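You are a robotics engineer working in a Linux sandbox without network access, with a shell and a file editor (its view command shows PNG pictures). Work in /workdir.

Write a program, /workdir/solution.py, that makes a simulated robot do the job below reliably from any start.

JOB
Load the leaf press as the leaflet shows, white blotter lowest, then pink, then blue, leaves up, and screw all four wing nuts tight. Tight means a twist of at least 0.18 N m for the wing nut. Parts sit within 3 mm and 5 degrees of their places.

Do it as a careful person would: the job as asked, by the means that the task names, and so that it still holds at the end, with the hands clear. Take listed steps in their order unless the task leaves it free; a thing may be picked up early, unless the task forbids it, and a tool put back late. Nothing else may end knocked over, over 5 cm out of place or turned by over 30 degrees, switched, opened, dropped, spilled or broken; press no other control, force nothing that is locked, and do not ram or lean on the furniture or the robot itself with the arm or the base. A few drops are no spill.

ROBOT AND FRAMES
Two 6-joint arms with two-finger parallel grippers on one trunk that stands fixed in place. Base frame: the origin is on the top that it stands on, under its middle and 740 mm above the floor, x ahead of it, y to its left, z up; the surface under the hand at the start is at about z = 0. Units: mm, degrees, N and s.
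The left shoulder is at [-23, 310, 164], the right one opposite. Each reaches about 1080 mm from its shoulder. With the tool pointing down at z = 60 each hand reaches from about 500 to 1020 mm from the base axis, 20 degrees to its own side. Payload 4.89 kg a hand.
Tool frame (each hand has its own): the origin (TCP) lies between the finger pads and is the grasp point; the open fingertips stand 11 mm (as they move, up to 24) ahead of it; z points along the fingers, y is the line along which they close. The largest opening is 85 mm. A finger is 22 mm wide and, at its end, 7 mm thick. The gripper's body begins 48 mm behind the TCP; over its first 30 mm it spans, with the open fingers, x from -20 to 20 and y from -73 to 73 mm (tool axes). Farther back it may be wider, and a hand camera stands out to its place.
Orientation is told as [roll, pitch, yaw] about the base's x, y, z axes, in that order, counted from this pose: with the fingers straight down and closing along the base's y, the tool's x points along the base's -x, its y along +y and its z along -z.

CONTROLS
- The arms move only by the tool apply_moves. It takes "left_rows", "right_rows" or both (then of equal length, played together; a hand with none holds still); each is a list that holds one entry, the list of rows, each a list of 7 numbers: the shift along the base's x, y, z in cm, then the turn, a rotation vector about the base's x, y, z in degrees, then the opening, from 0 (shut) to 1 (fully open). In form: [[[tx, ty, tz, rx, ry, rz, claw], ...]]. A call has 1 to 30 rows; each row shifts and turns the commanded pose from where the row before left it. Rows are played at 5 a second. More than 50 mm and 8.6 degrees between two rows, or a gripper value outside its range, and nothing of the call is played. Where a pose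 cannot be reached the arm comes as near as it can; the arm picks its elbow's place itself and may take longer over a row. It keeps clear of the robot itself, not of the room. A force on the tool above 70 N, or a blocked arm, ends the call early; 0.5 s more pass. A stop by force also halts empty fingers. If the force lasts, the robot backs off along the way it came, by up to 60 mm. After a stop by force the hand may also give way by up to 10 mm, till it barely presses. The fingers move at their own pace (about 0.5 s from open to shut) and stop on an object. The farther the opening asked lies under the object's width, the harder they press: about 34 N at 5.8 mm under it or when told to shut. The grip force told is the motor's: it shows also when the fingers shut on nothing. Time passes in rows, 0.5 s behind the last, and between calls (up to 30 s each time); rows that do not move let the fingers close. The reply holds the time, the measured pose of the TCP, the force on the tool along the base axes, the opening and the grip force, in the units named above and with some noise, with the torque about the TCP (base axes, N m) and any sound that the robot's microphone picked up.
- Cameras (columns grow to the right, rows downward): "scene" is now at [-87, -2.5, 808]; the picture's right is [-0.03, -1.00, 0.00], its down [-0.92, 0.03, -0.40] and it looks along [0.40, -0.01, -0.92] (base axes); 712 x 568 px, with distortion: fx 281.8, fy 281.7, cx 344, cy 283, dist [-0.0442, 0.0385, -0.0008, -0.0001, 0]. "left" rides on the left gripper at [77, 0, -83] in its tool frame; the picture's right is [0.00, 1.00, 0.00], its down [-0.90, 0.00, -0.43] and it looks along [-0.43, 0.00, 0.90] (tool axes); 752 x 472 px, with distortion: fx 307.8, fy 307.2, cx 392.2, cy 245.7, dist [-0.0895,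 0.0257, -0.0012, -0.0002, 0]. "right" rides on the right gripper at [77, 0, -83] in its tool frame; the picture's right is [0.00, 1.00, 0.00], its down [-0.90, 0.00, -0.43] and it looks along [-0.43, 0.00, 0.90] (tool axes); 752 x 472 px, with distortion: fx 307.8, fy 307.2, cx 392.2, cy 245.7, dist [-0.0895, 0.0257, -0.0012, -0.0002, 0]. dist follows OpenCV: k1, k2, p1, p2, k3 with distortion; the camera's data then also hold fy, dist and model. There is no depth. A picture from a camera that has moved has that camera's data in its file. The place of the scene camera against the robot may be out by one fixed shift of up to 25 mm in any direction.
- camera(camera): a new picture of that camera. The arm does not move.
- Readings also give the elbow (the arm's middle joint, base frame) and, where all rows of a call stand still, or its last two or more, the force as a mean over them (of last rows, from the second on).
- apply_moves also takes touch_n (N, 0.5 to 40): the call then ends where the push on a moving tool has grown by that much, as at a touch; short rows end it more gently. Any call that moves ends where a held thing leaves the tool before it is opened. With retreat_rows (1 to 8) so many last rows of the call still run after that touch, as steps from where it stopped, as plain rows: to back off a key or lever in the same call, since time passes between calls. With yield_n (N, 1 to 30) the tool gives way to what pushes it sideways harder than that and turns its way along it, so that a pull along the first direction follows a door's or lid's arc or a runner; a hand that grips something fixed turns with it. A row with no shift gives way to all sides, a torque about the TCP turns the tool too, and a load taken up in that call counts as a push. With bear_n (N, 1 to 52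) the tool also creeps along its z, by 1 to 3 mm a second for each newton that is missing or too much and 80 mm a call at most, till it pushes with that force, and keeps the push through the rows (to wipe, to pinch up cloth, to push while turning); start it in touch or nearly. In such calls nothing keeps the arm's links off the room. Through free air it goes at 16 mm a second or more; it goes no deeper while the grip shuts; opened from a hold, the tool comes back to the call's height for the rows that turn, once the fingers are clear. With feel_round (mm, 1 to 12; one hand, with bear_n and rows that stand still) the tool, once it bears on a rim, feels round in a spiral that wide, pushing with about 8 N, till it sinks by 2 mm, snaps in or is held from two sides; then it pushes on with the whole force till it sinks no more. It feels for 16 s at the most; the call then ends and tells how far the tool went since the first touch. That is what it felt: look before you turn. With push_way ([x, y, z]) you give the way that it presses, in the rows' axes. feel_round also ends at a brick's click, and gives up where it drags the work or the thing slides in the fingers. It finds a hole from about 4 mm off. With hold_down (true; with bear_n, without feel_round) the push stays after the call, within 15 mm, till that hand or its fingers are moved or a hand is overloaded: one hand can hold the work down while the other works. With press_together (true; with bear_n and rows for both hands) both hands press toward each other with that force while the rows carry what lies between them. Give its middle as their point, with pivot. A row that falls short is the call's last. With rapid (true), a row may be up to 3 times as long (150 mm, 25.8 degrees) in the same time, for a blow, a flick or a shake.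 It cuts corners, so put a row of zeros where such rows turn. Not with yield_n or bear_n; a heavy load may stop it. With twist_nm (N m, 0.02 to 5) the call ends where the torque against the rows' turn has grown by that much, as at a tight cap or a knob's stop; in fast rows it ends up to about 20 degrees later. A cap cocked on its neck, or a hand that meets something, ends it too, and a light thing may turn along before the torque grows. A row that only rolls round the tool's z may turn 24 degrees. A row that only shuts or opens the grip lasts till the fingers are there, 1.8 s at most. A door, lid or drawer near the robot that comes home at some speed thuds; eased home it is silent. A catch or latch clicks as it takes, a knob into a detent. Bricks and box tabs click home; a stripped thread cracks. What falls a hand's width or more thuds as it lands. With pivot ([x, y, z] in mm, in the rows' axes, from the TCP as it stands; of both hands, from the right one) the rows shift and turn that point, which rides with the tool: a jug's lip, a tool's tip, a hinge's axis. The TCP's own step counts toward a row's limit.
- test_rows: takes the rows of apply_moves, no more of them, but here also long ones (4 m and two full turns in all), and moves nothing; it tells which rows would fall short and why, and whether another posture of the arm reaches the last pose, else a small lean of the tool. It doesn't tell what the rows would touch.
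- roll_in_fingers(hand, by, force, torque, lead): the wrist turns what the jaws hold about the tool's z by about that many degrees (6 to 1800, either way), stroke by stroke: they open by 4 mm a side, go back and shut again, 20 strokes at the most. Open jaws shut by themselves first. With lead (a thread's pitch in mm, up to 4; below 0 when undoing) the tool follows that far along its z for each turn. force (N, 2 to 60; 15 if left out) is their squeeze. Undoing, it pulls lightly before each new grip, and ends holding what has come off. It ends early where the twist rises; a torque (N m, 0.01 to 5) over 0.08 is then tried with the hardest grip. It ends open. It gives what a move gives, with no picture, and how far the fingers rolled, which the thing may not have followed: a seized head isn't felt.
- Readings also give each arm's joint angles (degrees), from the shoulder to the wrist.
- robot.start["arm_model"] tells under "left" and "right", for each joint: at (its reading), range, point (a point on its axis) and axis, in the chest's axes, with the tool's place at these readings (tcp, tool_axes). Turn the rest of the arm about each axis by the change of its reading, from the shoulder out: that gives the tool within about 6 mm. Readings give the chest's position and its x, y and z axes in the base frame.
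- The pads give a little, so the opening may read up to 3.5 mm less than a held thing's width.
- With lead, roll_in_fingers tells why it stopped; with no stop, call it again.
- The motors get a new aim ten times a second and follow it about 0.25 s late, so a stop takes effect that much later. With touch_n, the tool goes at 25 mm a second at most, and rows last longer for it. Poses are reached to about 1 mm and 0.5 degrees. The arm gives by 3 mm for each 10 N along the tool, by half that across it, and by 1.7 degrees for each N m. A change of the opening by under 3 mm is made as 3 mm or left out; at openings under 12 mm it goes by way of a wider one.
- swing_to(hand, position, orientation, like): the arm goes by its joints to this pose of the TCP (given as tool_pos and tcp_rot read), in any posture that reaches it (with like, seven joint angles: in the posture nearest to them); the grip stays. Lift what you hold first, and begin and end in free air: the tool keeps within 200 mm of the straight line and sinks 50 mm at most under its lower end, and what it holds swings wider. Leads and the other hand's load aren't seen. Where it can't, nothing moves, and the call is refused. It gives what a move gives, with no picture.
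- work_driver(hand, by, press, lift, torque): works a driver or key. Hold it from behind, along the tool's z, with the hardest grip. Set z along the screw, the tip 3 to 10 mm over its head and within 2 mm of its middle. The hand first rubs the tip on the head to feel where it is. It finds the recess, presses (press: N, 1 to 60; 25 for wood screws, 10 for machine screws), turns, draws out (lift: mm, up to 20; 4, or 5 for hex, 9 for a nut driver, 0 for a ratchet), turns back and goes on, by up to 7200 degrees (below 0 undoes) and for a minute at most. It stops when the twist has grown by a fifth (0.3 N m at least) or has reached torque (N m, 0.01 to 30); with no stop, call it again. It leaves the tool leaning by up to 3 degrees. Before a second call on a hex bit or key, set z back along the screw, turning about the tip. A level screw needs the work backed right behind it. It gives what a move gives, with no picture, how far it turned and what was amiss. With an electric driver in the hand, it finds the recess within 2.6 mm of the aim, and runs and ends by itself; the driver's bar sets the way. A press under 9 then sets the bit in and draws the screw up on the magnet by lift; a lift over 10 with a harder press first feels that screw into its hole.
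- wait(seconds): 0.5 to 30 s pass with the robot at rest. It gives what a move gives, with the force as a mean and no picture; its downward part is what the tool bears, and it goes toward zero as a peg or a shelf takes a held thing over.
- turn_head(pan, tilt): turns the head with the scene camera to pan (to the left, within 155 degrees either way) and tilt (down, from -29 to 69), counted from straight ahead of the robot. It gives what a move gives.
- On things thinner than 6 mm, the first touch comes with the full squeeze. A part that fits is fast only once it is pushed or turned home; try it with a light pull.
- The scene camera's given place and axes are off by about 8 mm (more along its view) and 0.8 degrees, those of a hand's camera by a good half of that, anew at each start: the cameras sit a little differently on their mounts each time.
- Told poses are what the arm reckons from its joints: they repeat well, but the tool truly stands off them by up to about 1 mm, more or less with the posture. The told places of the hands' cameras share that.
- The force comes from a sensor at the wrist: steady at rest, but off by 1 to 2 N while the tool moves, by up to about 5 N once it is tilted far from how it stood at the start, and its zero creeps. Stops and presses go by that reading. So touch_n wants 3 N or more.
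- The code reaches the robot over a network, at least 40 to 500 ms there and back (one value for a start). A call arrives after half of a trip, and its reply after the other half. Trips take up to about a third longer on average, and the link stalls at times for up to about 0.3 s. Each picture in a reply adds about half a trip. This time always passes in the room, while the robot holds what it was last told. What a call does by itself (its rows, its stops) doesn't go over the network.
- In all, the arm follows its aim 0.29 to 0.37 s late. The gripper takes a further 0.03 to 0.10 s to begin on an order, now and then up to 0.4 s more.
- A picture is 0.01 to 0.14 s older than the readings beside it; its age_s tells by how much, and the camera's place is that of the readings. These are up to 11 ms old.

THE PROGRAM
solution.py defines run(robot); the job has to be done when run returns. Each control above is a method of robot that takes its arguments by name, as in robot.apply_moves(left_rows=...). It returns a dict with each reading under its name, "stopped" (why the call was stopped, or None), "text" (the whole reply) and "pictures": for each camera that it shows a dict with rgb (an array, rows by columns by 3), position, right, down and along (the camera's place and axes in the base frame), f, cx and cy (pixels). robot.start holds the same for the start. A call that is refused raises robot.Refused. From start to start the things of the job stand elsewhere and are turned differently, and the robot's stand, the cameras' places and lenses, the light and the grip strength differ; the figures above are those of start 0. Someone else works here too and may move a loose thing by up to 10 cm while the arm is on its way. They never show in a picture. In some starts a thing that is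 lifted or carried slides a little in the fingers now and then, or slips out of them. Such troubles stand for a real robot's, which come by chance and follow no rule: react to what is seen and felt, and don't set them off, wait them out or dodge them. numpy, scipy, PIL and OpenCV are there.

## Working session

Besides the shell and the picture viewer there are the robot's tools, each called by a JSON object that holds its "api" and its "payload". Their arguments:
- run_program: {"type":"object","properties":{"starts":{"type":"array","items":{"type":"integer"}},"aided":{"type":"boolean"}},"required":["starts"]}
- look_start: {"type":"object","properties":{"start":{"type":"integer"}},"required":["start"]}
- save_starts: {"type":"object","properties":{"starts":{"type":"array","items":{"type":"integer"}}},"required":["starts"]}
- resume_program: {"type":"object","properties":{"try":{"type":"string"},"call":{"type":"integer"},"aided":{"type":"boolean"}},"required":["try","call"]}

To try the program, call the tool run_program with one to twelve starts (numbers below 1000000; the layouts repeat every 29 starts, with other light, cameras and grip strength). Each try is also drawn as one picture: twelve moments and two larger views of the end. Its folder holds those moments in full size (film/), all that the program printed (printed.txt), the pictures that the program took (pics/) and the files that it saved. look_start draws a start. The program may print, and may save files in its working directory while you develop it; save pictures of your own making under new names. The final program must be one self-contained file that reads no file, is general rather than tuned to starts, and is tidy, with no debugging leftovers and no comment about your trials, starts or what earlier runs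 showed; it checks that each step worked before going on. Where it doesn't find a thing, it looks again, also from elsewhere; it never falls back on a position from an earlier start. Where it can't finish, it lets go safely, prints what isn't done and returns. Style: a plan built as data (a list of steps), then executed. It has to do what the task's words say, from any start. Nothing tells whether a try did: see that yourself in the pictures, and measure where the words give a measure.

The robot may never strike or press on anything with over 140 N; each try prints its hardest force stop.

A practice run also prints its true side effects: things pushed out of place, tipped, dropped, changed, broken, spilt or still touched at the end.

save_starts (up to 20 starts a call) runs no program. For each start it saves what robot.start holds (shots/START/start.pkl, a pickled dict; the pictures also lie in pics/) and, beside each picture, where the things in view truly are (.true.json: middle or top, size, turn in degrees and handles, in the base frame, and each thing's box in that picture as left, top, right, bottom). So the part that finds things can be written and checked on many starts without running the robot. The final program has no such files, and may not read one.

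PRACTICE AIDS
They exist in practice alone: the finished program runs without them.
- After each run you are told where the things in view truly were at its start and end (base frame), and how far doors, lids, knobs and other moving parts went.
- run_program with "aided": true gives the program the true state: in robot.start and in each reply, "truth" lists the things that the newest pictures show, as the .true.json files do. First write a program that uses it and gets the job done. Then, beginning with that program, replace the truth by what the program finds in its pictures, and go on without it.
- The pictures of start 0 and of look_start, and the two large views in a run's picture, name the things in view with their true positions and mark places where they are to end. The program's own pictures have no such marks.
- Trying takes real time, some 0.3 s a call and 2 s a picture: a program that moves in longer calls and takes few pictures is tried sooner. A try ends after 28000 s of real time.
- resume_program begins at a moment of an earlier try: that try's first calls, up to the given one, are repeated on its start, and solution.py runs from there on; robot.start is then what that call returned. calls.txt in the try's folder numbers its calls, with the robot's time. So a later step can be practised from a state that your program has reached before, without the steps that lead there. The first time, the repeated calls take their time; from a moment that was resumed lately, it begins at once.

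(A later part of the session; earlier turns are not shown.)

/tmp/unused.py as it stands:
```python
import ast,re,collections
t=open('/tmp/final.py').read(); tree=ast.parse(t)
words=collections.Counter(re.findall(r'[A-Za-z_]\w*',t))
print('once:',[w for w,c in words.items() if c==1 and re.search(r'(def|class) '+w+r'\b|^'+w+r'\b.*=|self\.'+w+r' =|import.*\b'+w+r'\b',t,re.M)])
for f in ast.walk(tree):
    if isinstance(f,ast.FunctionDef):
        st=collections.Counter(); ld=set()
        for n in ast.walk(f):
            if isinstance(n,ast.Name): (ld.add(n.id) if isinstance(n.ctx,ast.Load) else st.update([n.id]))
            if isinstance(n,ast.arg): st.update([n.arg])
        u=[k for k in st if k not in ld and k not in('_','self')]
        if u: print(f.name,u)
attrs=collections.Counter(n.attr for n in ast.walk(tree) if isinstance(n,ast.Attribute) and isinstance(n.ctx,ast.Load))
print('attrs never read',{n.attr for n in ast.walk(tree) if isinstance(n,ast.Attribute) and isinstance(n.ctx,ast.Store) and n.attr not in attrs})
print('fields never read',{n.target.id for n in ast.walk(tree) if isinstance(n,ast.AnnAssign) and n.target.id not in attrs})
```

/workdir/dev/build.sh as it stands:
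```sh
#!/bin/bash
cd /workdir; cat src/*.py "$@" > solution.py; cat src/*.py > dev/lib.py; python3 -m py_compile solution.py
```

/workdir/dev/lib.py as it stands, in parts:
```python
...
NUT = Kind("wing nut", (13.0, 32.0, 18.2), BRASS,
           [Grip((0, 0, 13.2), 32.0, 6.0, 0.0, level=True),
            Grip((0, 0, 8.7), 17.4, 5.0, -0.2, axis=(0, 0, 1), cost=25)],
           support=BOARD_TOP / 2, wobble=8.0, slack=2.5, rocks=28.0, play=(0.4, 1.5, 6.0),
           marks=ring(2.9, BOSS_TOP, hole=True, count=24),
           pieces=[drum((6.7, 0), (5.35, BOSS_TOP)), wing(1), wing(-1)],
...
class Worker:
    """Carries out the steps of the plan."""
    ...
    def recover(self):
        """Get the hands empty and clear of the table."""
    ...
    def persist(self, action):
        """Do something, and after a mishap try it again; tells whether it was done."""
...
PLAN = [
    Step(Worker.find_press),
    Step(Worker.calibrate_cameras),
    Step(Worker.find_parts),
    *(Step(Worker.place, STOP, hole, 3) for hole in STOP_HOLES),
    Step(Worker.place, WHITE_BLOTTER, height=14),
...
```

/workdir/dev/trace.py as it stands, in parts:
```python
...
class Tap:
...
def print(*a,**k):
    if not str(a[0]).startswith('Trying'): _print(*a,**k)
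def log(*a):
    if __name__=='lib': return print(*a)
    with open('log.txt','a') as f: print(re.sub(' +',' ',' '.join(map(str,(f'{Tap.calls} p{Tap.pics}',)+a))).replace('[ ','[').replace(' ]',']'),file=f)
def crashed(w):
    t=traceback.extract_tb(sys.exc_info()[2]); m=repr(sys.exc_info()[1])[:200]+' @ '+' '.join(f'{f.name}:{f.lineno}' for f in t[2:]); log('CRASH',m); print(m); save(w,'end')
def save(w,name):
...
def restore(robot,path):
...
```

```bash
cd /workdir && cat src/80_plan.py dev/trace.py dev/r1.py; cat src/55_planner.py
```

```text
# -------------------------------------------------------------------------------------- plan

@dataclass(frozen=True)
class Step:
    """One thing to do: a skill and, for a part, its kind and its seat in the press's frame."""
    skill: callable
    kind: Kind = None
    place: tuple = (0.0, 0.0)
    height: float = 0.0
    yaw: float = 0.0

    def __str__(self):
        verb = self.skill.__name__.replace("_", " ")
        return verb if self.kind is None else f"{verb}: {self.kind.name} at {self.place}, {self.height} mm up"

    def __call__(self, worker):
        self.skill(worker, *([self] if self.kind else []))

    def seats(self):
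        turns = range(0, 360, 30) if self.kind.round or self.kind is NUT else (0, 180)
        return [flat(*self.place, self.height, self.yaw + more) for more in turns]

    def is_built(self, bench):
        return any(part.kind is self.kind and np.allclose(part.pose[:2, 3], self.place)
                   and part.pose[2, 3] > self.height - (99 if self.kind is NUT else 1) for part in bench.built)


PLAN = [
    Step(Worker.find_press),
    Step(Worker.calibrate_cameras),
    Step(Worker.find_parts),
    *(Step(Worker.place, STOP, hole, 3) for hole in STOP_HOLES),
    Step(Worker.place, WHITE_BLOTTER, height=14),
    Step(Worker.place, CARD, height=17),
    Step(Worker.place, PINK_BLOTTER, height=21),
    Step(Worker.place, CARD, height=24),
    Step(Worker.place, BLUE_BLOTTER, height=28),
    Step(Worker.place, CARD, height=31),
    Step(Worker.place, PLATE, height=35),
    *(Step(Worker.place, BATTEN, (x, 0.0), 44, yaw=90) for x in (50.0, -50.0)),
    *(Step(Worker.place, WASHER, stud, 56) for stud in STUDS),
    *(Step(Worker.run_down, NUT, stud, 63) for stud in STUDS),
    *(Step(Worker.tighten, NUT, stud, 63) for stud in STUDS * 2),     # the second round proves the first
]


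def run(robot):
    wanted = Counter(step.kind for step in PLAN if step.kind and step.skill is not Worker.tighten)
    worker = Worker(robot, wanted)
    left = list(itertools.dropwhile(worker.persist, PLAN))
    worker.persist(Worker.recover)
    worker.persist(Worker.withdraw)
    if left:
        print("Not done:", *left, sep="\n  ")
    else:
        print("The press is loaded and its wing nuts are tight.")

# ---- development only
import re, pickle, time, os, sys, traceback
from scipy.optimize import least_squares
np.set_printoptions(suppress=True, precision=1, linewidth=200)
def desc(kind,P): return f'{(P@kind.middle)[:3,3].round(1)} yaw {yaw_of(P):.1f} tilt {tilt_of(P):.1f}'
class Tap:
    calls=0; clock=0; pics=0; shots=[]; real=Counter(); t0=time.time()
    def __init__(s,r): s.r=r; s.start=r.start; s.Refused=r.Refused
    def __getattr__(s,n):
        f=getattr(s.r,n)
        def g(**k):
            t=time.time(); out=f(**k); Tap.real[n]+=time.time()-t; Tap.calls+=1; Tap.last=out; Tap.clock=out.get('clock',Tap.clock)
            if n=='apply_moves':
                with open('moves.pkl','ab') as h: pickle.dump((Tap.calls,k,[a.pose for a in Tap.rig.arms],{x:out[x] for x in out if x not in('pictures','text','truth')}),h)
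            if n=='camera':
                Tap.pics+=1; a=[a for a in Tap.rig.arms if a.name==k['camera']][0]
                Tap.shots.append((a.pose,a.opening,{k:v for k,v in out['pictures'][a.name].items() if k!='rgb'})); pickle.dump(Tap.shots,open('pics.pkl','wb'))
            return out
        return g
_print=print
def print(*a,**k):
    if not str(a[0]).startswith('Trying'): _print(*a,**k)
def log(*a):
    if __name__=='lib': return print(*a)
    with open('log.txt','a') as f: print(re.sub(' +',' ',' '.join(map(str,(f'{Tap.calls} p{Tap.pics}',)+a))).replace('[ ','[').replace(' ]',']'),file=f)
def crashed(w):
    t=traceback.extract_tb(sys.exc_info()[2]); m=repr(sys.exc_info()[1])[:200]+' @ '+' '.join(f'{f.name}:{f.lineno}' for f in t[2:]); log('CRASH',m); print(m); save(w,'end')
def save(w,name):
    r=w.rig.robot; w.rig.robot=None
    names={id(v):k for k,v in globals().items() if isinstance(v,Kind)}
    st=dict(arms=[{k:(v if k!='held' or v is None else (names[id(v.kind)],v.pose,v.width,v.origin)) for k,v in a.__dict__.items()} for a in w.rig.arms],
        bench={k:v for k,v in w.bench.__dict__.items() if k in('stands','sums','boards','limits')},
        parts={k:[(names[id(p.kind)],p.pose,0,None,p.strayed) for p in v] for k,v in dict(loose=w.bench.loose,built=w.bench.built,press=[w.bench.press] if w.bench.press else []).items()},calls=Tap.calls,pics=Tap.pics)
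    st['bench']['sums']=np.float32(st['bench']['sums'])
    pickle.dump(st,open(name+'.pkl','wb')); w.rig.robot=r
    log(f'{Tap.clock:.0f}s saved',name)
def restore(robot,path):
    st=pickle.load(open(path,'rb')); G=globals(); start=robot.start
    robot.start=pickle.load(open('/workdir/shots/0/start.pkl','rb')); w=Worker(robot,Counter(step.kind for step in PLAN if step.kind and step.skill is not Worker.tighten)); robot.start=start
    for a,d in zip(w.rig.arms,st['arms']):
        a.__dict__.update(d)
        if a.held: a.held=Part(G[a.held[0]],*a.held[1:])
    w.bench.__dict__.update(st['bench']); P={k:[Part(G[n],*p) for n,*p in v] for k,v in st['parts'].items()}
    w.bench.loose,w.bench.built,w.bench.press=P['loose'],P['built'],(P['press']+[None])[0]
    Tap.calls=st['calls']; Tap.rig=w.rig
    if start and 'left_tool_pos' in start: w.rig.note(dict(start,stopped=None))
    return w
def why_short(rig,arm,goal):
    o=rig.other(arm); q=arm.solve(goal)
    t=rig.robot.test_rows(**{arm.name+'_rows':[rows_of(arm.pose,[goal],arm.asked)]})['text']
    log('SHORT',arm.name,goal[:3,3],*between(arm.pose,goal),'q',arm.joints,'other',o.joints,'own',None if q is None else arm.clearance(np.array([q,arm.joints]),arm.opening,o.capsules(o.joints))[0],' '.join(t.split())[:330])
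    with open('/workdir/dev/shorts.txt','a') as f: _print(repr((arm.name,arm.joints.tolist(),o.joints.tolist(),None if q is None else q.tolist(),arm.opening,' '.join(t.split())[:330])),file=f)
WANTED=Counter(step.kind for step in PLAN if step.kind and step.skill is not Worker.tighten)
def steps(w,first=0,last=99):
    try:
        for i,step in list(enumerate(PLAN))[first:last]:
            log('STEP',i,step)
            if not w.persist(step): print('GAVE UP',i,step); break
            w.rig.play(w.rig.arms[0],[]); save(w,f's{i+1}')
        else: print('ALL DONE')
        w.persist(Worker.recover); w.persist(Worker.withdraw); save(w,'end')
    except Exception: crashed(w)
    log('real',{k:round(v) for k,v in Tap.real.items()},round(time.time()-Tap.t0))
def run(robot):
    w=Worker(Tap(robot),WANTED); Tap.rig=w.rig; steps(w)

# ------------------------------------------------------------------------ choosing the grasps

LEANS = (0, 10, -10, 18, -18, 25, -25, 32, -32, 40, -40, 50, -50, 58, -58)
RELEASE_OPENING = 8.0   # by which the fingers open to let go
CLEAR_OF_WINGS = 43.0   # the opening with which the fingers pass round a nut
FOOT_ZONES = (95, 125, 125)     # so far round the mast's foot and the arms', a hand has little room


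@dataclass
class Hold:
    """One hand's way of taking a part from where it lies."""
    arm: Arm
    grip: Grip
    spin: float
    lean: float
    tool: np.ndarray = None     # the tool's pose in the part's frame, as it takes the part
    carrying: np.ndarray = None     # and once the fingers have closed
    width: float = 0.0
    grounded: bool = False      # the fingertips have to go right down to the floor
    cost: float = 0.0
    room: float = None          # what the arm's lack of room adds to the cost, once that is known

    @property
    def opening(self):
        return self.width + self.grip.spare


@dataclass
class Move:
    """Taking a part to a seat in the press or, on its way there, to a clear spot."""
    hold: Hold
    target: np.ndarray          # the part's pose; a seat's is in the press's frame
    stops: int                  # how often it is yet to be set down on the table, this time included


def centred(pose, grip):
    """A part's pose in the tool once the fingers have closed on it: in their middle, and square to them."""
    axis, point = pose[:3, :3] @ grip.axis, apply(pose, grip.point)
    if grip.level and not grip.axis[2]:
        axis = pose[:3, 2]
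        aligned = axis if grip.slants[0] else unit(axis * (1, 0, 1))
    else:
        aligned = unit(axis * (0, 1, 0))
    spin = unit(np.cross(axis, aligned)) * np.degrees(np.arccos(min(axis @ aligned, 1)))
    return shift(*point * (1, 0, 1)) @ turn(spin) @ shift(*-point) @ pose


def leaning_cost(pose):
    lean = 180 - tilt_of(pose)
    return np.inf if lean > 63 else 0.4 * lean + lean ** 2 / 100


class Planner:
    def __init__(self, rig, bench):
        self.rig, self.bench = rig, bench
        self.refused = []       # tool poses that an arm turned out not to manage
        self.chance = np.random.default_rng(0)

    def room_cost(self, arm, poses, opening, boxes, guard=GUARD):
        """How awkward it is to lower a hand to each of these poses; infinite if it cannot be done."""
        if any(other is arm and max(np.divide(gap(pose, poses[0]), (25, 14))) < 1 for other, pose in self.refused):
            return np.inf
        joints = []
        for pose in poses:
            for raised in (pose, self.rig.raised(pose, 25), shift(z=25) @ self.rig.lifted(pose, opening)):
                joints.append(arm.solve(raised))
                if joints[-1] is None:
                    return np.inf
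        joints = np.array(joints)
        if np.abs(np.diff(joints[:, 5])).max() > 180:
            return np.inf
        own, free, radii = arm.clearance(joints, opening, None, boxes, guard=guard)
        spare = (free - 0.15 * (radii - 3.8)).min(0)
        if own.min() < 0 or spare.min() < -0.1:
            return np.inf
        own = min(own.min(), self.rig.best_parking(arm, joints, opening, guard)[1])
        if own < 0:
            return np.inf
        return (2 * max(0, 50 - guard - own) + 0.4 * max(0, 10 - spare[radii > 7].min()) ** 2
                + max(0, 35 - joints[:, 2].min()) + max(0, np.abs(joints[:, 5]).max() - 150))

    def shaped(self, part, hold, boxes, lenience=0.0):
        """The hold worked out for where the part lies, or None if the fingers cannot get at it so."""
        grip, point = hold.grip, apply(part.pose, hold.grip.point)
        if part.kind.round or hold.spin == 0:
            closing = (part.pose @ turn(Z * hold.spin))[:3, :3] @ grip.axis
        else:
            closing = -part.pose[:3, :3] @ grip.axis
        slant, width = abs(closing[2]), grip.width
        if not grip.slants[0] <= slant <= grip.slants[1] or grip.axis[2] and point[2] < part.middle()[2] - 3:
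            return None
        if grip.level:
            closing = unit(closing * (1, 1, 0))
            point = point - slant * width / 2 * Z * (not part.kind.round and not grip.axis[2])
            width = width * np.sqrt(1 - slant ** 2) + part.kind.size[2] * slant if grip.slants[0] else width
        down = unit(closing[2] * closing - Z)
        pose = np.eye(4)
        pose[:3, :3] = np.stack([np.cross(closing, down), closing, down], 1) @ turn(Y * hold.lean)[:3, :3]
        sine, cosine = abs(np.sin(np.radians(hold.lean))), np.cos(np.radians(hold.lean))
        tips = np.concatenate([fingertips(width + more) for more in np.linspace(0, grip.spare, 3)])
        dip = grip.dip
        for _ in range(3):
            inset = np.clip(0.55 * dip / sine, 0, FINGER_WIDTH / 2) if sine else FINGER_WIDTH / 2
            inset = 0.6 if grip.corners and dip < 4 else inset
            depth = (dip - inset * sine) / cosine
            on_pad = np.sign(pose[2, 0]) * (inset - FINGER_WIDTH / 2) * X + (tip_reach(width) - depth) * Z
            pose[:3, 3] = point - pose[:3, :3] @ on_pad
            points = apply(pose, tips)
            too_low = (self.bench.floor(points, boxes) + 0.5 - points[:, 2]).max()
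            if too_low < 0.05:
                break
            dip -= too_low
        if too_low > 0.3 or depth < grip.least - lenience or grip.corners and dip < 4 and not 12 < abs(hold.lean) < 45:
            return None
        cost = (grip.cost + 8 * (grip.dip - dip) + leaning_cost(pose) + abs(hold.lean) * part.kind.size[0] / 80
                + 60 * slant + 12 * (hold.arm.parking is not None))
        return replace(hold, tool=inverse(part.pose) @ pose, carrying=inverse(centred(inverse(pose) @ part.pose, grip)),
                       width=width, cost=cost, room=None, grounded=dip < 3)

    def holds(self, part, boxes, leans=LEANS):
        """Every way in which fingers can take a part."""
        spins = np.arange(0, 360, 30) + self.chance.uniform(0, 30) * part.strayed if part.kind.round else (0, 180)
        if part.kind is WASHER and tilt_of(part.pose) > 10:     # across its level diameter
            spins = np.degrees(np.arctan2(part.pose[2, 1], part.pose[2, 0])) + np.array([0, 180, 12, 192, -12, 168])
        found = [self.shaped(part, Hold(*choice), boxes)
                 for choice in itertools.product(self.rig.arms, part.kind.grips, spins, leans)]
        return list(filter(None, found))

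    def room_to_take(self, part, hold, boxes):
        if hold.room is None:
            hold.room = self.room_cost(hold.arm, [part.pose @ hold.tool], hold.opening, boxes)
        return hold.room

    def release(self, width, pose, boxes):
        """How far over its place a part has to be let go, so that the fingertips stay clear."""
        points = apply(pose, np.concatenate([fingertips(width), fingertips(width + RELEASE_OPENING)]))
        return max(0.0, (self.bench.floor(points, boxes) + 0.3 - points[:, 2]).max())

    def placing_cost(self, kind, hold, target, stops, boxes):
        pose = target @ hold.carrying
        drop = self.release(hold.width, pose, boxes)
        if drop > max(kind.drop, 3.5 * bool(stops)) or kind is NUT and not stops and tilt_of(pose) < 164:
            return np.inf
        opening = hold.width + RELEASE_OPENING
        return 3 * drop + self.room_cost(hold.arm, [shift(z=drop) @ pose], opening, boxes, SAFE_GUARD)

    def best_move(self, part, holds, targets, stops, boxes):
        """The cheapest pair of a hold and a target; the targets differ only in their yaw."""
        best, least = None, np.inf
        frame = np.eye(4) if stops else self.bench.press.pose
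        holds = [hold for hold in holds if stops or not hold.grip.rough]
        costs = [hold.cost + leaning_cost(targets[0] @ hold.carrying) for hold in holds]
        for fixed, hold in sorted(zip(costs, holds), key=lambda entry: entry[0]):
            for target in targets:
                if fixed >= least - 5 or fixed + self.room_to_take(part, hold, boxes) >= least - 5:
                    break
                cost = fixed + hold.room + self.placing_cost(part.kind, hold, frame @ target, stops, boxes)
                if cost < least:
                    best, least = Move(hold, target, stops), cost
        return best

    def next_move(self, part, seats, most=2, holds=None, boxes=None):
        """The move to one of the seats or else the first move of a way there, with at most so many stops."""
        kind = part.kind
        boxes = boxes or self.bench.boxes(part)
        holds = holds or self.holds(part, boxes, LEANS[:1] if kind is NUT and not most else LEANS)
        holds = [hold for hold in holds if part.strayed or not hold.grip.rough]
        move = self.best_move(part, holds, seats, 0, boxes)
        if move or not most:
            return move
        near = (part.middle() + self.bench.press.middle()) / 2
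        spots = self.bench.clear_spots(kind, near, part)
        for stops in range(1, most + 1):
            for attitude, spot in itertools.product(kind.stagings(part.pose)[:stops], spots):
                targets = [pose @ attitude for pose in spot]
                for _ in range(3):
                    move = targets and self.best_move(part, holds, targets, stops, boxes)
                    if not move:
                        break
                    if self.next_move(Part(kind, kind.settled(move.target)), seats, stops - 1, boxes=boxes):
                        return move
                    targets = [target for target in targets if gap(target, move.target)[1] > 45]
        return None

    def clear_ways(self, part, boxes):
        """Level shifts along which a part can slide freely, with its pose after each; the roomiest end first."""
        bench, points = self.bench, apply(part.pose, part.kind.bearings())
        limits = np.maximum(bench.floor(points, boxes), points[:, 2].min()) + 2
        lying = flat(*part.pose[:3, 3], yaw_of(part.pose)) if part.kind.large else part.pose
        upright = [(shift(z=-middle[2, 3]) @ middle, size) for middle, size in boxes]

        def to_feet(places):
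            return (np.linalg.norm(places[:, None, :2] - self.rig.feet[:, :2], axis=-1) - FOOT_ZONES).min()

        def room_at(places):
            return min(box_distance(places * (1, 1, 0), upright).min(), to_feet(places), 60)

        def is_free(way):
            """Nothing is in the way, and it leads neither towards a foot nearby nor towards the table's edge."""
            return (np.all(bench.floor(points + way, boxes) < limits)
                    and to_feet(points + way) > min(to_feet(points), 10) - 2
                    and min(60, points[:, 0].min() - 1) < (points + way)[:, 0].min())
        least = min(room_at(points) + 5, 10)
        found = []
        for heading, whim in zip(circle(10.0, 0, 16), self.chance.normal(0, 4, 16)):
            for way in itertools.takewhile(is_free, np.outer(range(1, 13), heading)):
                ends = apply(shift(*way) @ lying, part.kind.bearings())
                floor, room, length = bench.floor(ends, boxes), room_at(ends), np.linalg.norm(way)
                if length > 25 and room >= least and ends[:, 0].max() < LEAFLET_FOOT - 30:
                    pose = shift(*way[:2], (floor - ends[:, 2]).max()) @ lying
                    found.append((room - 2 * np.ptp(floor) - 0.1 * length + whim, way, pose))
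        return [entry[1:] for entry in sorted(found, key=lambda entry: -entry[0])]

    def drags(self, part, way):
        """Poses (cost, pose) of shut fingers that stand on a part, and the shift that takes it along a way."""
        if part.kind.large:
            tops = apply(part.pose, np.outer((0, 0.25, -0.25), X) * part.kind.size + part.kind.size[2] * Z)
        else:
            top = np.append(part.middle()[:2], apply(part.pose, part.kind.points())[:, 2].max())
            tops = [top, *(top + circle(5.0, 0, 6))]
        return [(abs(lean) + 20 * bool(rank),
                 shift(*top) @ pointing(yaw_of(part.pose) + yaw, lean) @ shift(z=-tip_reach(0)))
                for (rank, top), yaw, lean in itertools.product(enumerate(tops), range(0, 360, 45), (0, 15, -15))], way

    def shoves(self, part, way):
        """Poses (cost, pose) of shut fingers that stand behind a part, and the shift that takes it along a way."""
        ahead, middle = unit(way), part.middle()
        behind = ((middle - apply(part.pose, part.kind.points())) @ ahead).max() + FINGER_THICKNESS + 4
        track = np.linspace(middle - (behind + FINGER_THICKNESS) * ahead, middle + way, 30)
        start = (middle - behind * ahead) * (1, 1, 0) + (self.bench.floor(track, []).max() + 1.5) * Z
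        starts = []
        for side, lean in itertools.product((90, -90), LEANS[:1] + LEANS[3:]):
            pose = pointing(np.degrees(np.arctan2(ahead[1], ahead[0])) + side, lean)
            corner = np.array([-np.sign(pose[2, 0].round(3)) * FINGER_WIDTH / 2, 0, tip_reach(0)])
            starts.append((abs(lean), shift(*start) @ pose @ shift(*-corner)))
        return starts, way + (behind - 10) * ahead

    def pulls(self, part, way):
        """Poses (cost, pose) of fingers that reach low round a part near a foot, and the shift along a way."""
        offsets = (part.middle() - self.rig.feet) * (1, 1, 0)
        rooms = np.linalg.norm(offsets, axis=1) - FOOT_ZONES
        outward, starts = unit(offsets[rooms.argmin()]), []
        for swing, lean in itertools.product((0, 15, -15, 30, -30, 45, -45), (61, 52)):
            nearest = 0.6 * (61 - lean) + 0.35 * abs(swing) + self.chance.uniform(-31, -28)
            short = max(nearest - rooms.min(), -4)      # of the part's middle
            pose = pointing(np.degrees(np.arctan2(outward[1], outward[0])) + swing, lean)
            corner = np.array([-np.sign(pose[2, 0]) * FINGER_WIDTH / 2, 0, tip_reach(10)])
            pose = shift(*part.middle()[:2]) @ shift(*short * outward) @ pose @ shift(*-corner)
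            floor = self.bench.floor(apply(pose, fingertips(max(part.kind.size) + 10)), []).max()
            if short < 12 and rooms.min() < 15:
                starts.append((10 * short + abs(swing) / 3 + lean / 4 + 8 * floor, shift(z=floor + 1.5) @ pose))
        return starts, way

    def freeing(self, part, seats, strokes, opening):
        """For a part that no hand can take: a hand, its pose, and the shift by which it frees the part."""
        boxes, known, tried, fallback = self.bench.boxes(part), {}, Counter(), None

        def cost(arm, pose):
            key = arm.name, pose.round(1).tobytes()
            if key not in known:
                known[key] = self.room_cost(arm, [shift(z=3) @ pose], opening, boxes)
            return known[key]
        for way, end in self.clear_ways(part, boxes):
            heading = tuple(unit(way).round(2))
            tried[heading] += 1
            if tried[heading] not in (1, 4):
                continue
            starts, way = strokes(part, way)
            ranked = sorted(((more + cost(arm, pose), arm, pose) for more, pose in starts for arm in self.rig.arms),
                            key=lambda entry: entry[0])
            clear = ((arm, pose, way) for total, arm, pose in ranked[:8] if total < np.inf and self.room_cost(
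                arm, [shift(z=3) @ step for step in straight(pose, shift(*way) @ pose, 20)], opening, boxes) < np.inf)
            stroke = next(clear, None)
            if stroke and self.next_move(Part(part.kind, end), seats, 1, boxes=boxes):
                return stroke
            fallback = fallback or stroke
        return fallback

    def stroke(self, nut, most):
        """The hand, its pose over the flats of the wings, and the angle for the next stroke at a nut on its stud."""
        x, y, z = nut.pose[:3, 3]
        height = max(z + BOSS_TOP, STUD_TOP) + 2 + tip_reach(WING_THICKNESS)
        starts = [self.bench.press.pose @ shift(x, y, height) @ pointing(yaw_of(nut.pose) + more) for more in (90, 270)]
        boxes = self.bench.boxes(nut)
        arms = sorted(self.rig.arms, key=lambda arm: arm.parking is not None)
        for guard, angle, arm in itertools.product((SAFE_GUARD, GUARD), (most, most * 2 / 3, most / 3), arms):
            costs = [self.room_cost(arm, [start, *rolled(start, angle, 30)], CLEAR_OF_WINGS, boxes, guard)
                     for start in starts]
            if min(costs) < np.inf:
                return arm, starts[np.argmin(costs)], angle
        self.refused.clear()
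        raise Trouble("no hand has room to turn the wing nut")
```

```bash
cd /workdir && cat > dev/rw.py <<'EOF'
ATTEMPTS=8
def run(robot):
    w=restore(Tap(robot),'/workdir/runs/x44/s20.pkl')
    w.bench.missed[NUT]=np.array([59,-540,10.])
    for a in w.rig.arms: a.parking=None; a.asked=a.opening
    try:
        w.recover()
        for i in (20,21):
            log('STEP',i)
            if not w.persist(replace(PLAN[i],skill=Worker.place)): print('GAVE UP',i); break
        w.persist(Worker.recover); save(w,'end')
    except Exception: crashed(w)
EOF
dev/build.sh dev/trace.py dev/r1.py dev/rw.py; tail -30 runs/078_start44/log.txt | cut -c1-200
```

```text
418 p62 press [295.1 -294.3 6.1] yaw 142.8 tilt 0.0 q 0.99 s 0.53 c 0.98
418 p62 SHOVE [12.9 -506.4 5.6] yaw 179.3 tilt 119.6 right [93.9 -93.9 0.] 50.0
423 p62 SHOVE [12.9 -506.4 5.6] yaw 179.3 tilt 119.6 right [122.7 -50.8 0.] 50.0
427 p62 SHOVE [12.9 -506.4 5.6] yaw 179.3 tilt 119.6 right [94.9 -39.3 0.] 32.0
431 p62 TROUBLE no wing nut was found that a hand can take
437 p64 refit free 0.83 hover -1.5 rest 0.74
437 p64 refit free 0.83 hover -1.5 rest 0.78
437 p64 refit free 0.44 hover 0.1 rest 0.55
437 p64 refit free 0.83 hover -1.9 rest 0.78
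437 p64 refit free 0.83 hover -1.6 rest 0.76
437 p64 refit free 0.53 hover 0.8 rest 0.51
437 p64 candidate wing nut 0.78 [12.6 -506.1 5.9] yaw -175.3 tilt 120.2
440 p65 press [294.9 -294.7 6.1] yaw 142.9 tilt 0.0 q 1.00 s 0.52 c 0.98
440 p65 SHOVE [12.6 -506.1 5.9] yaw -175.3 tilt 120.2 right [93.9 -93.9 0.] 50.0
445 p65 SHOVE [12.6 -506.1 5.9] yaw -175.3 tilt 120.2 right [122.7 -50.8 0.] 50.0
449 p65 SHOVE [12.6 -506.1 5.9] yaw -175.3 tilt 120.2 right [94.9 -39.3 0.] 32.0
453 p65 TROUBLE no wing nut was found that a hand can take
459 p67 refit free 0.85 hover -1.1 rest 0.85
459 p67 refit free 0.85 hover -1.1 rest 0.83
459 p67 refit free 0.46 hover 0.4 rest 0.41
459 p67 refit free 0.85 hover -1.0 rest 0.85
459 p67 refit free 0.87 hover -0.9 rest 0.85
459 p67 refit free 0.41 hover 1.2 rest 0.41
459 p67 candidate wing nut 0.85 [12.8 -506.5 5.7] yaw 179.1 tilt 120.0
462 p68 press [295.1 -294.6 6.1] yaw 142.9 tilt 0.0 q 1.00 s 0.52 c 0.98
462 p68 SHOVE [12.8 -506.5 5.7] yaw 179.1 tilt 120.0 right [93.9 -93.9 0.] 50.0
467 p68 SHOVE [12.8 -506.5 5.7] yaw 179.1 tilt 120.0 right [122.7 -50.8 0.] 50.0
471 p68 SHOVE [12.8 -506.5 5.7] yaw 179.1 tilt 120.0 right [94.9 -39.3 0.] 32.0
475 p68 TROUBLE no wing nut was found that a hand can take
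475 p68 2539s saved end
```

{"api": "resume_program", "payload": {"try": "076_start44", "call": 984}}

```text
start 44: the program ran to its end; ended at 2105 s after 197 calls; force stops 0; side effects: none; picture: runs/080_start44/film.png
truly, at the start (base frame, mm): leaf press base middle [295.0, -292.0, 34.0], turned -37.0 degrees; end stop middle [308.0, -39.0, 29.0], turned -83.0 degrees; end stop middle [267.0, -68.0, 29.0], turned -83.0 degrees; ivy blotter middle [425.0, -27.0, 16.0], turned 7.0 degrees; drying card middle [430.0, -673.0, 16.0], turned -1.0 degrees; fern blotter middle [405.0, 147.0, 16.0], turned 7.0 degrees; drying card middle [433.0, -497.0, 16.0], turned -1.0 degrees; willow blotter middle [415.0, 60.0, 16.0], turned 7.0 degrees; drying card middle [432.0, -585.0, 16.0], turned -1.0 degrees; pressing plate middle [269.0, 85.0, 19.0], turned -83.0 degrees; clamp batten middle [270.0, -679.0, 12.0], turned -30.0 degrees; clamp batten middle [130.0, -680.0, 6.0], turned 164.0 degrees; wide washer middle [194.0, 140.0, 15.0], turned -83.0 degrees; wide washer middle [200.0, 90.0, 15.0], turned -83.0 degrees; wide washer middle [206.0, 41.0, 15.0], turned -83.0 degrees; wide washer middle [211.0, -9.0, 15.0], turned -83.0 degrees
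truly, at the end (base frame, mm): leaf press base middle [296.0, -294.0, 34.0], turned -37.0 degrees; end stop middle [364.0, -346.0, 25.0], turned 62.0 degrees; end stop middle [228.0, -242.0, 25.0], turned 59.0 degrees; ivy blotter middle [296.0, -294.0, 16.0], turned -37.0 degrees; drying card middle [296.0, -294.0, 33.0], turned 142.0 degrees; fern blotter middle [296.0, -295.0, 22.0], turned 143.0 degrees; drying card middle [295.0, -295.0, 19.0], turned 143.0 degrees; willow blotter middle [295.0, -294.0, 29.0], turned 143.0 degrees; drying card middle [296.0, -294.0, 26.0], turned 143.0 degrees; pressing plate middle [295.0, -294.0, 39.0], turned -37.0 degrees; clamp batten middle [256.0, -264.0, 50.0], turned 52.0 degrees; clamp batten middle [335.0, -324.0, 50.0], turned -127.0 degrees; wide washer middle [315.0, -351.0, 57.0], turned 118.0 degrees; wide washer middle [275.0, -238.0, 57.0], turned 122.0 degrees; wide washer middle [355.0, -298.0, 56.0], turned 146.0 degrees; wide washer middle [236.0, -291.0, 56.0], turned -91.0 degrees
```

```bash
cd /workdir && grep -v refit runs/080_start44/log.txt | cut -c1-200
```

```text
1 p0 STEP 20
10 p2 candidate wing nut 0.77 [-24.6 -493.9 6.2] yaw 166.7 tilt 120.2
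13 p3 press [295.8 -294.9 6.3] yaw 142.7 tilt 0.0 q 0.98 s 0.58 c 0.99
13 p3 PULLS [-24.6 -493.9 6.2] yaw 166.7 tilt 120.2 right [45.9 -110.9 0.] 60.99999999999997 [-33.7 -501.8 23.]
21 p3 closed 15.3 36.1 [1.5 0.4 -0.9] [-1. 1.1 0.5]
32 p5 candidate wing nut 0.7 None
35 p6 candidate wing nut 0.7 None
35 p6 candidate wing nut 0.96 [21.4 -605.6 5.7] yaw 162.7 tilt 119.0
38 p7 press [295.6 -294.6 6.] yaw 142.7 tilt 0.0 q 1.00 s 0.60 c 1.00
38 p7 move [21.4 -605.6 5.7] yaw 162.7 tilt 119.0 right 58 False 1 0
43 p8 seen 1 [22.5 -606. 6.] yaw 165.4 tilt 121.2 q 0.82 s 1.00 c 0.97
46 p9 seen 2 [21.5 -606.1 5.4] yaw 146.5 tilt 102.0 q 0.76 s 1.00 c 0.96
51 p9 gripped 32.1 17.3 [0. -0.4 2.7] [-0.7 0. 0.5] False
56 p10 held [-1.3 -0.1 -0. 0. 1.1 -1.2] 0.66 [-0.1 0.1 1.4 -0. 0.7 0.7] 0.69
58 p10 touch [-0.1 0.1 1.7] [-0.1 1. 2.9]
60 p10 move [268. -405. 9.] yaw -150.0 tilt 0.0 left 10 False 0 0
67 p11 seen 1 [270.9 -405.1 9.5] yaw -165.4 tilt 1.1 q 0.95 s 1.00 c 0.90
70 p12 seen 2 [270.8 -405.3 8.7] yaw -165.8 tilt 1.3 q 0.87 s 1.00 c 0.88
72 p12 gripped 32.1 17.4 [0.4 0.4 -0.2] [0. 0.2 -0.3] False
76 p13 press [295.8 -295.4 6.3] yaw 142.6 tilt 0.0 q 0.99 s 0.39 c 0.98
76 p13 held [0.6 -1.1 0. -0.1 -0.4 1.1] 0.87 [0.6 -1.1 -1.8 0.2 -1.3 -1.] 0.89
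79 p14 held [-0.3 0.5 0. -0.1 -0.2 -0.] 0.91 [1.1 0.5 -1. 0.1 -0.6 0.] 0.91
79 p14 press [295.8 -295.3 6.2] yaw 142.7 tilt 0.0 q 0.97 s 0.39 c 0.97
80 p14 lined [0.7 -0. 0.1] [-0.3 -0.4 -0.]
82 p14 touch [-0.4 0.1 3.1] [0.4 0.2 -0.5]
82 p14 sunk 4.6 drop 0.0
86 p15 press [295.8 -295.1 6.2] yaw 142.6 tilt 0.0 q 0.99 s 0.40 c 0.99
86 p15 held [0. 0.3 0. -0.2 0.1 -0.3] 0.90 [1.1 0.3 -1.6 0.2 -0.9 0.4] 0.94
89 p16 held [0.4 -0.4 0. -0.1 -0.1 0.1] 0.89 [0.8 -0.5 -1.7 0.1 -0.9 -0.3] 0.91
89 p16 press [295.9 -295.1 6.1] yaw 142.7 tilt 0.0 q 0.99 s 0.40 c 0.98
90 p16 lined [-0.1 0.2 -0.2] [-0.4 0.7 -0.1]
93 p17 held [-0.5 0.1 0. -0.1 0.8 -1.2] 0.94 [1.1 0.1 -0.9 -0. 0.3 1.2] 0.95
94 p17 touch [0.1 0. 3.7] [0.8 -0.8 -0.3]
94 p17 sunk 0.7 drop 0.0
98 p18 placed [50.4 -33.2 74.1] yaw -1.2 tilt 1.5 q 0.97 s 1.00 c 0.90
98 p18 STEP 21
98 p18 SHOVES [197. -569. 6.] yaw 152.0 tilt 119.0 right [-18.1 -43.8 0.] 18.0 [204.7 -542.6 33.9]
109 p18 closed 0.0 27.0 [0.1 0.3 1.6] [0.4 -0.2 -0.5]
119 p20 candidate wing nut 0.84 [194.9 -581.1 5.5] yaw 53.0 tilt 93.4
122 p21 press [295.7 -294.6 6.] yaw 142.7 tilt 0.0 q 1.00 s 0.55 c 0.99
122 p21 move [194.9 -581.1 5.5] yaw 53.0 tilt 93.4 right -25 True 2 1
127 p22 seen 1 [195. -581.4 6.7] yaw 68.5 tilt 89.2 q 0.73 s 1.00 c 0.96
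130 p23 seen 2 [194.8 -581.2 5.9] yaw 67.6 tilt 89.2 q 0.73 s 1.00 c 0.90
134 p23 weak 12.7 0.0
135 p23 weak 9.7 1.6
136 p23 gripped 9.2 23.9 [-0.4 -0.9 2.] [0.3 -0.4 -0.8] True
140 p24 held [1.2 -0.6 -0. 0. 1.4 -2.6] 0.73 [-0.9 -0.6 -0.8 0. 1.2 2.] 0.64
146 p24 move [427. -396. 6.5] yaw 0.0 tilt 90.0 right 32 False 1 0
152 p25 seen 1 [427.2 -394.3 6.7] yaw 94.5 tilt 90.4 q 0.98 s 1.00 c 0.95
155 p26 seen 2 [427.2 -394.4 4.2] yaw 88.4 tilt 89.1 q 0.93 s 1.00 c 0.96
158 p26 gripped 31.6 17.8 [0.7 -0.3 5.5] [1.2 -0.2 -0.5] True
162 p27 held [-1. 0.1 -0.1 0.3 0.3 -5.8] 0.87 [0.3 0.2 0.1 0.1 0.4 2.1] 0.89
168 p27 move [433. -387. 9.1] yaw -90.0 tilt 0.0 right 0 False 0 0
174 p28 seen 1 [432.5 -384.7 9.2] yaw -79.8 tilt 1.0 q 0.96 s 1.00 c 0.92
177 p29 seen 2 [432.6 -384.7 9.] yaw -79.7 tilt 0.9 q 0.94 s 1.00 c 0.92
179 p29 gripped 32.1 17.3 [-0.1 0.9 0.8] [0.4 0.1 0.2] False
183 p30 press [295.3 -294.6 6.2] yaw 142.7 tilt 0.0 q 0.99 s 0.39 c 0.98
183 p30 held [0.3 0.2 0. 0.2 -0.5 -1.3] 0.84 [0.4 0.2 -1. -0.2 -1.1 1.2] 0.88
186 p31 held [-0.6 0. 0. 0.1 -0.5 0.1] 0.91 [0.9 0. -0.4 -0.2 -0.7 -0.1] 0.93
186 p31 press [295.5 -294.6 6.3] yaw 142.7 tilt 0.1 q 0.99 s 0.41 c 0.98
189 p31 lined [0.5 0.1 -0.4] [-0.4 0.2 0.1]
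192 p32 held [0.7 0.2 0. 0.1 -0.7 0.2] 0.91 [0.3 0.2 -1.4 -0.1 -1.4 -0.1] 0.96
193 p32 touch [-0.1 -0.4 3.1] [0.4 0.2 0.9]
193 p32 sunk 0.1 drop 0.0
197 p33 placed [-50.4 32.7 72.9] yaw 61.4 tilt 0.3 q 0.96 s 1.00 c 0.91
197 p33 2104s saved end
```

```bash
cd /workdir && python3 dev/final.py /tmp/final.py; python3 /tmp/unused.py; awk 'length>120{print FILENAME": "FNR": "length}' /tmp/final.py; grep -n "log(\|why_short\|Tap\|desc(" /tmp/final.py; wc -l /tmp/final.py; python3 -m pyflakes /tmp/final.py 2>&1 | head; cat dev/final.py; diff /tmp/final_076.py /tmp/final.py | head -150
```

```text
2503 lines
once: ['numpy', '__post_init__', '__str__', '__call__']
attrs never read set()
fields never read set()
873:        red, green, blue = np.moveaxis(np.log(np.maximum(colours, 0) + 4), -1, 0)
884:        grey = np.array([-0.07, -0.11, np.log(120)]) if known is None else known.copy()
886:            near = tints[(np.linalg.norm(tints[:, :2] - grey[:2], axis=1) < reach) & (tints[:, 2] > np.log(45))]
949:    light = cv2.GaussianBlur(np.log(colours.mean(-1) + 20), (0, 0), 0.7)
2502 /tmp/final.py
python3.13: No module named pyflakes
"""Concatenate src and strip the development logging -> given path"""
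import ast, glob, sys, re
text = ''.join(open(f).read() for f in sorted(glob.glob('/workdir/src/*.py')))
lines = text.split('\n')
def is_dbg(node):
    if isinstance(node, ast.Expr):
        v = node.value
        if isinstance(v, ast.IfExp): v = v.body
        return isinstance(v, ast.Call) and isinstance(v.func, ast.Name) and v.func.id in ('log', 'why_short')
    if isinstance(node, ast.If) and not node.orelse:
        return all(is_dbg(b) for b in node.body)
    return False
drop = set()
for node in ast.walk(ast.parse(text)):
    if isinstance(node, ast.stmt) and is_dbg(node):
        drop |= set(range(node.lineno - 1, node.end_lineno))
out = '\n'.join(l for i, l in enumerate(lines) if i not in drop)
ast.parse(out)
assert not re.search(r'(?<![.\w])(log|desc|why_short)\(', out)
open(sys.argv[1], 'w').write(out)
for i, l in enumerate(out.split('\n'), 1):
    if len(l) > 120: print('long', i, len(l), l.strip()[:70])
print(len(out.split('\n')), 'lines')
1389a1390
> FOOT_ZONES = (95, 125, 125)     # so far round the mast's foot and the arms', a hand has little room
1574a1576,1578
>         def to_feet(places):
>             return (np.linalg.norm(places[:, None, :2] - self.rig.feet[:, :2], axis=-1) - FOOT_ZONES).min()
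> 
1576,1577c1580,1586
<             to_feet = np.linalg.norm(places[:, None, :2] - self.rig.feet[:, :2], axis=-1) - (95, 125, 125)
<             return min(box_distance(places * (1, 1, 0), upright).min(), to_feet.min(), 60)
---
>             return min(box_distance(places * (1, 1, 0), upright).min(), to_feet(places), 60)
> 
>         def is_free(way):
>             """Nothing is in the way, and it leads neither towards a foot nearby nor towards the table's edge."""
>             return (np.all(bench.floor(points + way, boxes) < limits)
>                     and to_feet(points + way) > min(to_feet(points), 10) - 2
>                     and min(60, points[:, 0].min() - 1) < (points + way)[:, 0].min())
1581,1582c1590
<             for way in itertools.takewhile(lambda way: np.all(bench.floor(points + way, boxes) < limits),
<                                            np.outer(range(1, 13), heading)):
---
>             for way in itertools.takewhile(is_free, np.outer(range(1, 13), heading)):
1585c1593
<                 if length > 25 and room >= least and 60 < ends[:, 0].min() and ends[:, 0].max() < LEAFLET_FOOT - 30:
---
>                 if length > 25 and room >= least and ends[:, 0].max() < LEAFLET_FOOT - 30:
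1614,1615c1622,1639
<     def freeing(self, part, seats, strokes):
<         """For a part that no fingers get round: a hand, its pose, and the shift by which it frees the part."""
---
>     def pulls(self, part, way):
>         """Poses (cost, pose) of fingers that reach low round a part near a foot, and the shift along a way."""
>         offsets = (part.middle() - self.rig.feet) * (1, 1, 0)
>         rooms = np.linalg.norm(offsets, axis=1) - FOOT_ZONES
>         outward, starts = unit(offsets[rooms.argmin()]), []
>         for swing, lean in itertools.product((0, 15, -15, 30, -30, 45, -45), (61, 52)):
>             nearest = 0.6 * (61 - lean) + 0.35 * abs(swing) + self.chance.uniform(-31, -28)
>             short = max(nearest - rooms.min(), -4)      # of the part's middle
>             pose = pointing(np.degrees(np.arctan2(outward[1], outward[0])) + swing, lean)
>             corner = np.array([-np.sign(pose[2, 0]) * FINGER_WIDTH / 2, 0, tip_reach(10)])
>             pose = shift(*part.middle()[:2]) @ shift(*short * outward) @ pose @ shift(*-corner)
>             floor = self.bench.floor(apply(pose, fingertips(max(part.kind.size) + 10)), []).max()
>             if short < 12 and rooms.min() < 15:
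>                 starts.append((10 * short + abs(swing) / 3 + lean / 4 + 8 * floor, shift(z=floor + 1.5) @ pose))
>         return starts, way
> 
>     def freeing(self, part, seats, strokes, opening):
>         """For a part that no hand can take: a hand, its pose, and the shift by which it frees the part."""
1621c1645
<                 known[key] = self.room_cost(arm, [shift(z=3) @ pose], 0, boxes)
---
>                 known[key] = self.room_cost(arm, [shift(z=3) @ pose], opening, boxes)
1632c1656
<                 arm, [shift(z=3) @ step for step in straight(pose, shift(*way) @ pose, 20)], 0, boxes) < np.inf)
---
>                 arm, [shift(z=3) @ step for step in straight(pose, shift(*way) @ pose, 20)], opening, boxes) < np.inf)
2056c2080
<         """Shove or drag one of the parts into the open with the shut fingers; tells whether that could be tried."""
---
>         """Pull, shove or drag one of the parts into the open; tells whether that could be tried."""
2058c2082,2084
<         for part, pressing in itertools.product(parts, (False, True)):
---
>         for part, strokes in itertools.product(parts, (planner.pulls, planner.shoves, planner.drags)):
>             pressing = strokes == planner.drags
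>             opening = max(part.kind.size) + 12 if strokes == planner.pulls else 0
2061c2087
<             while stroke := planner.freeing(part, step.seats(), planner.drags if pressing else planner.shoves):
---
>             while stroke := planner.freeing(part, step.seats(), strokes, opening):
2063c2089
<                 if self.gets_to(arm, [pose, shift(*way) @ pose], 0):
---
>                 if self.gets_to(arm, [pose, shift(*way) @ pose], opening):
2067c2093
<                         rig.cross(arm, rig.raised(pose, 20), 0, 1)
---
>                         rig.cross(arm, rig.raised(pose, 20), opening, 1)
2068a2095
>                     self.grip(arm, 0)
2070a2098
>                     self.grip(arm, opening)
```

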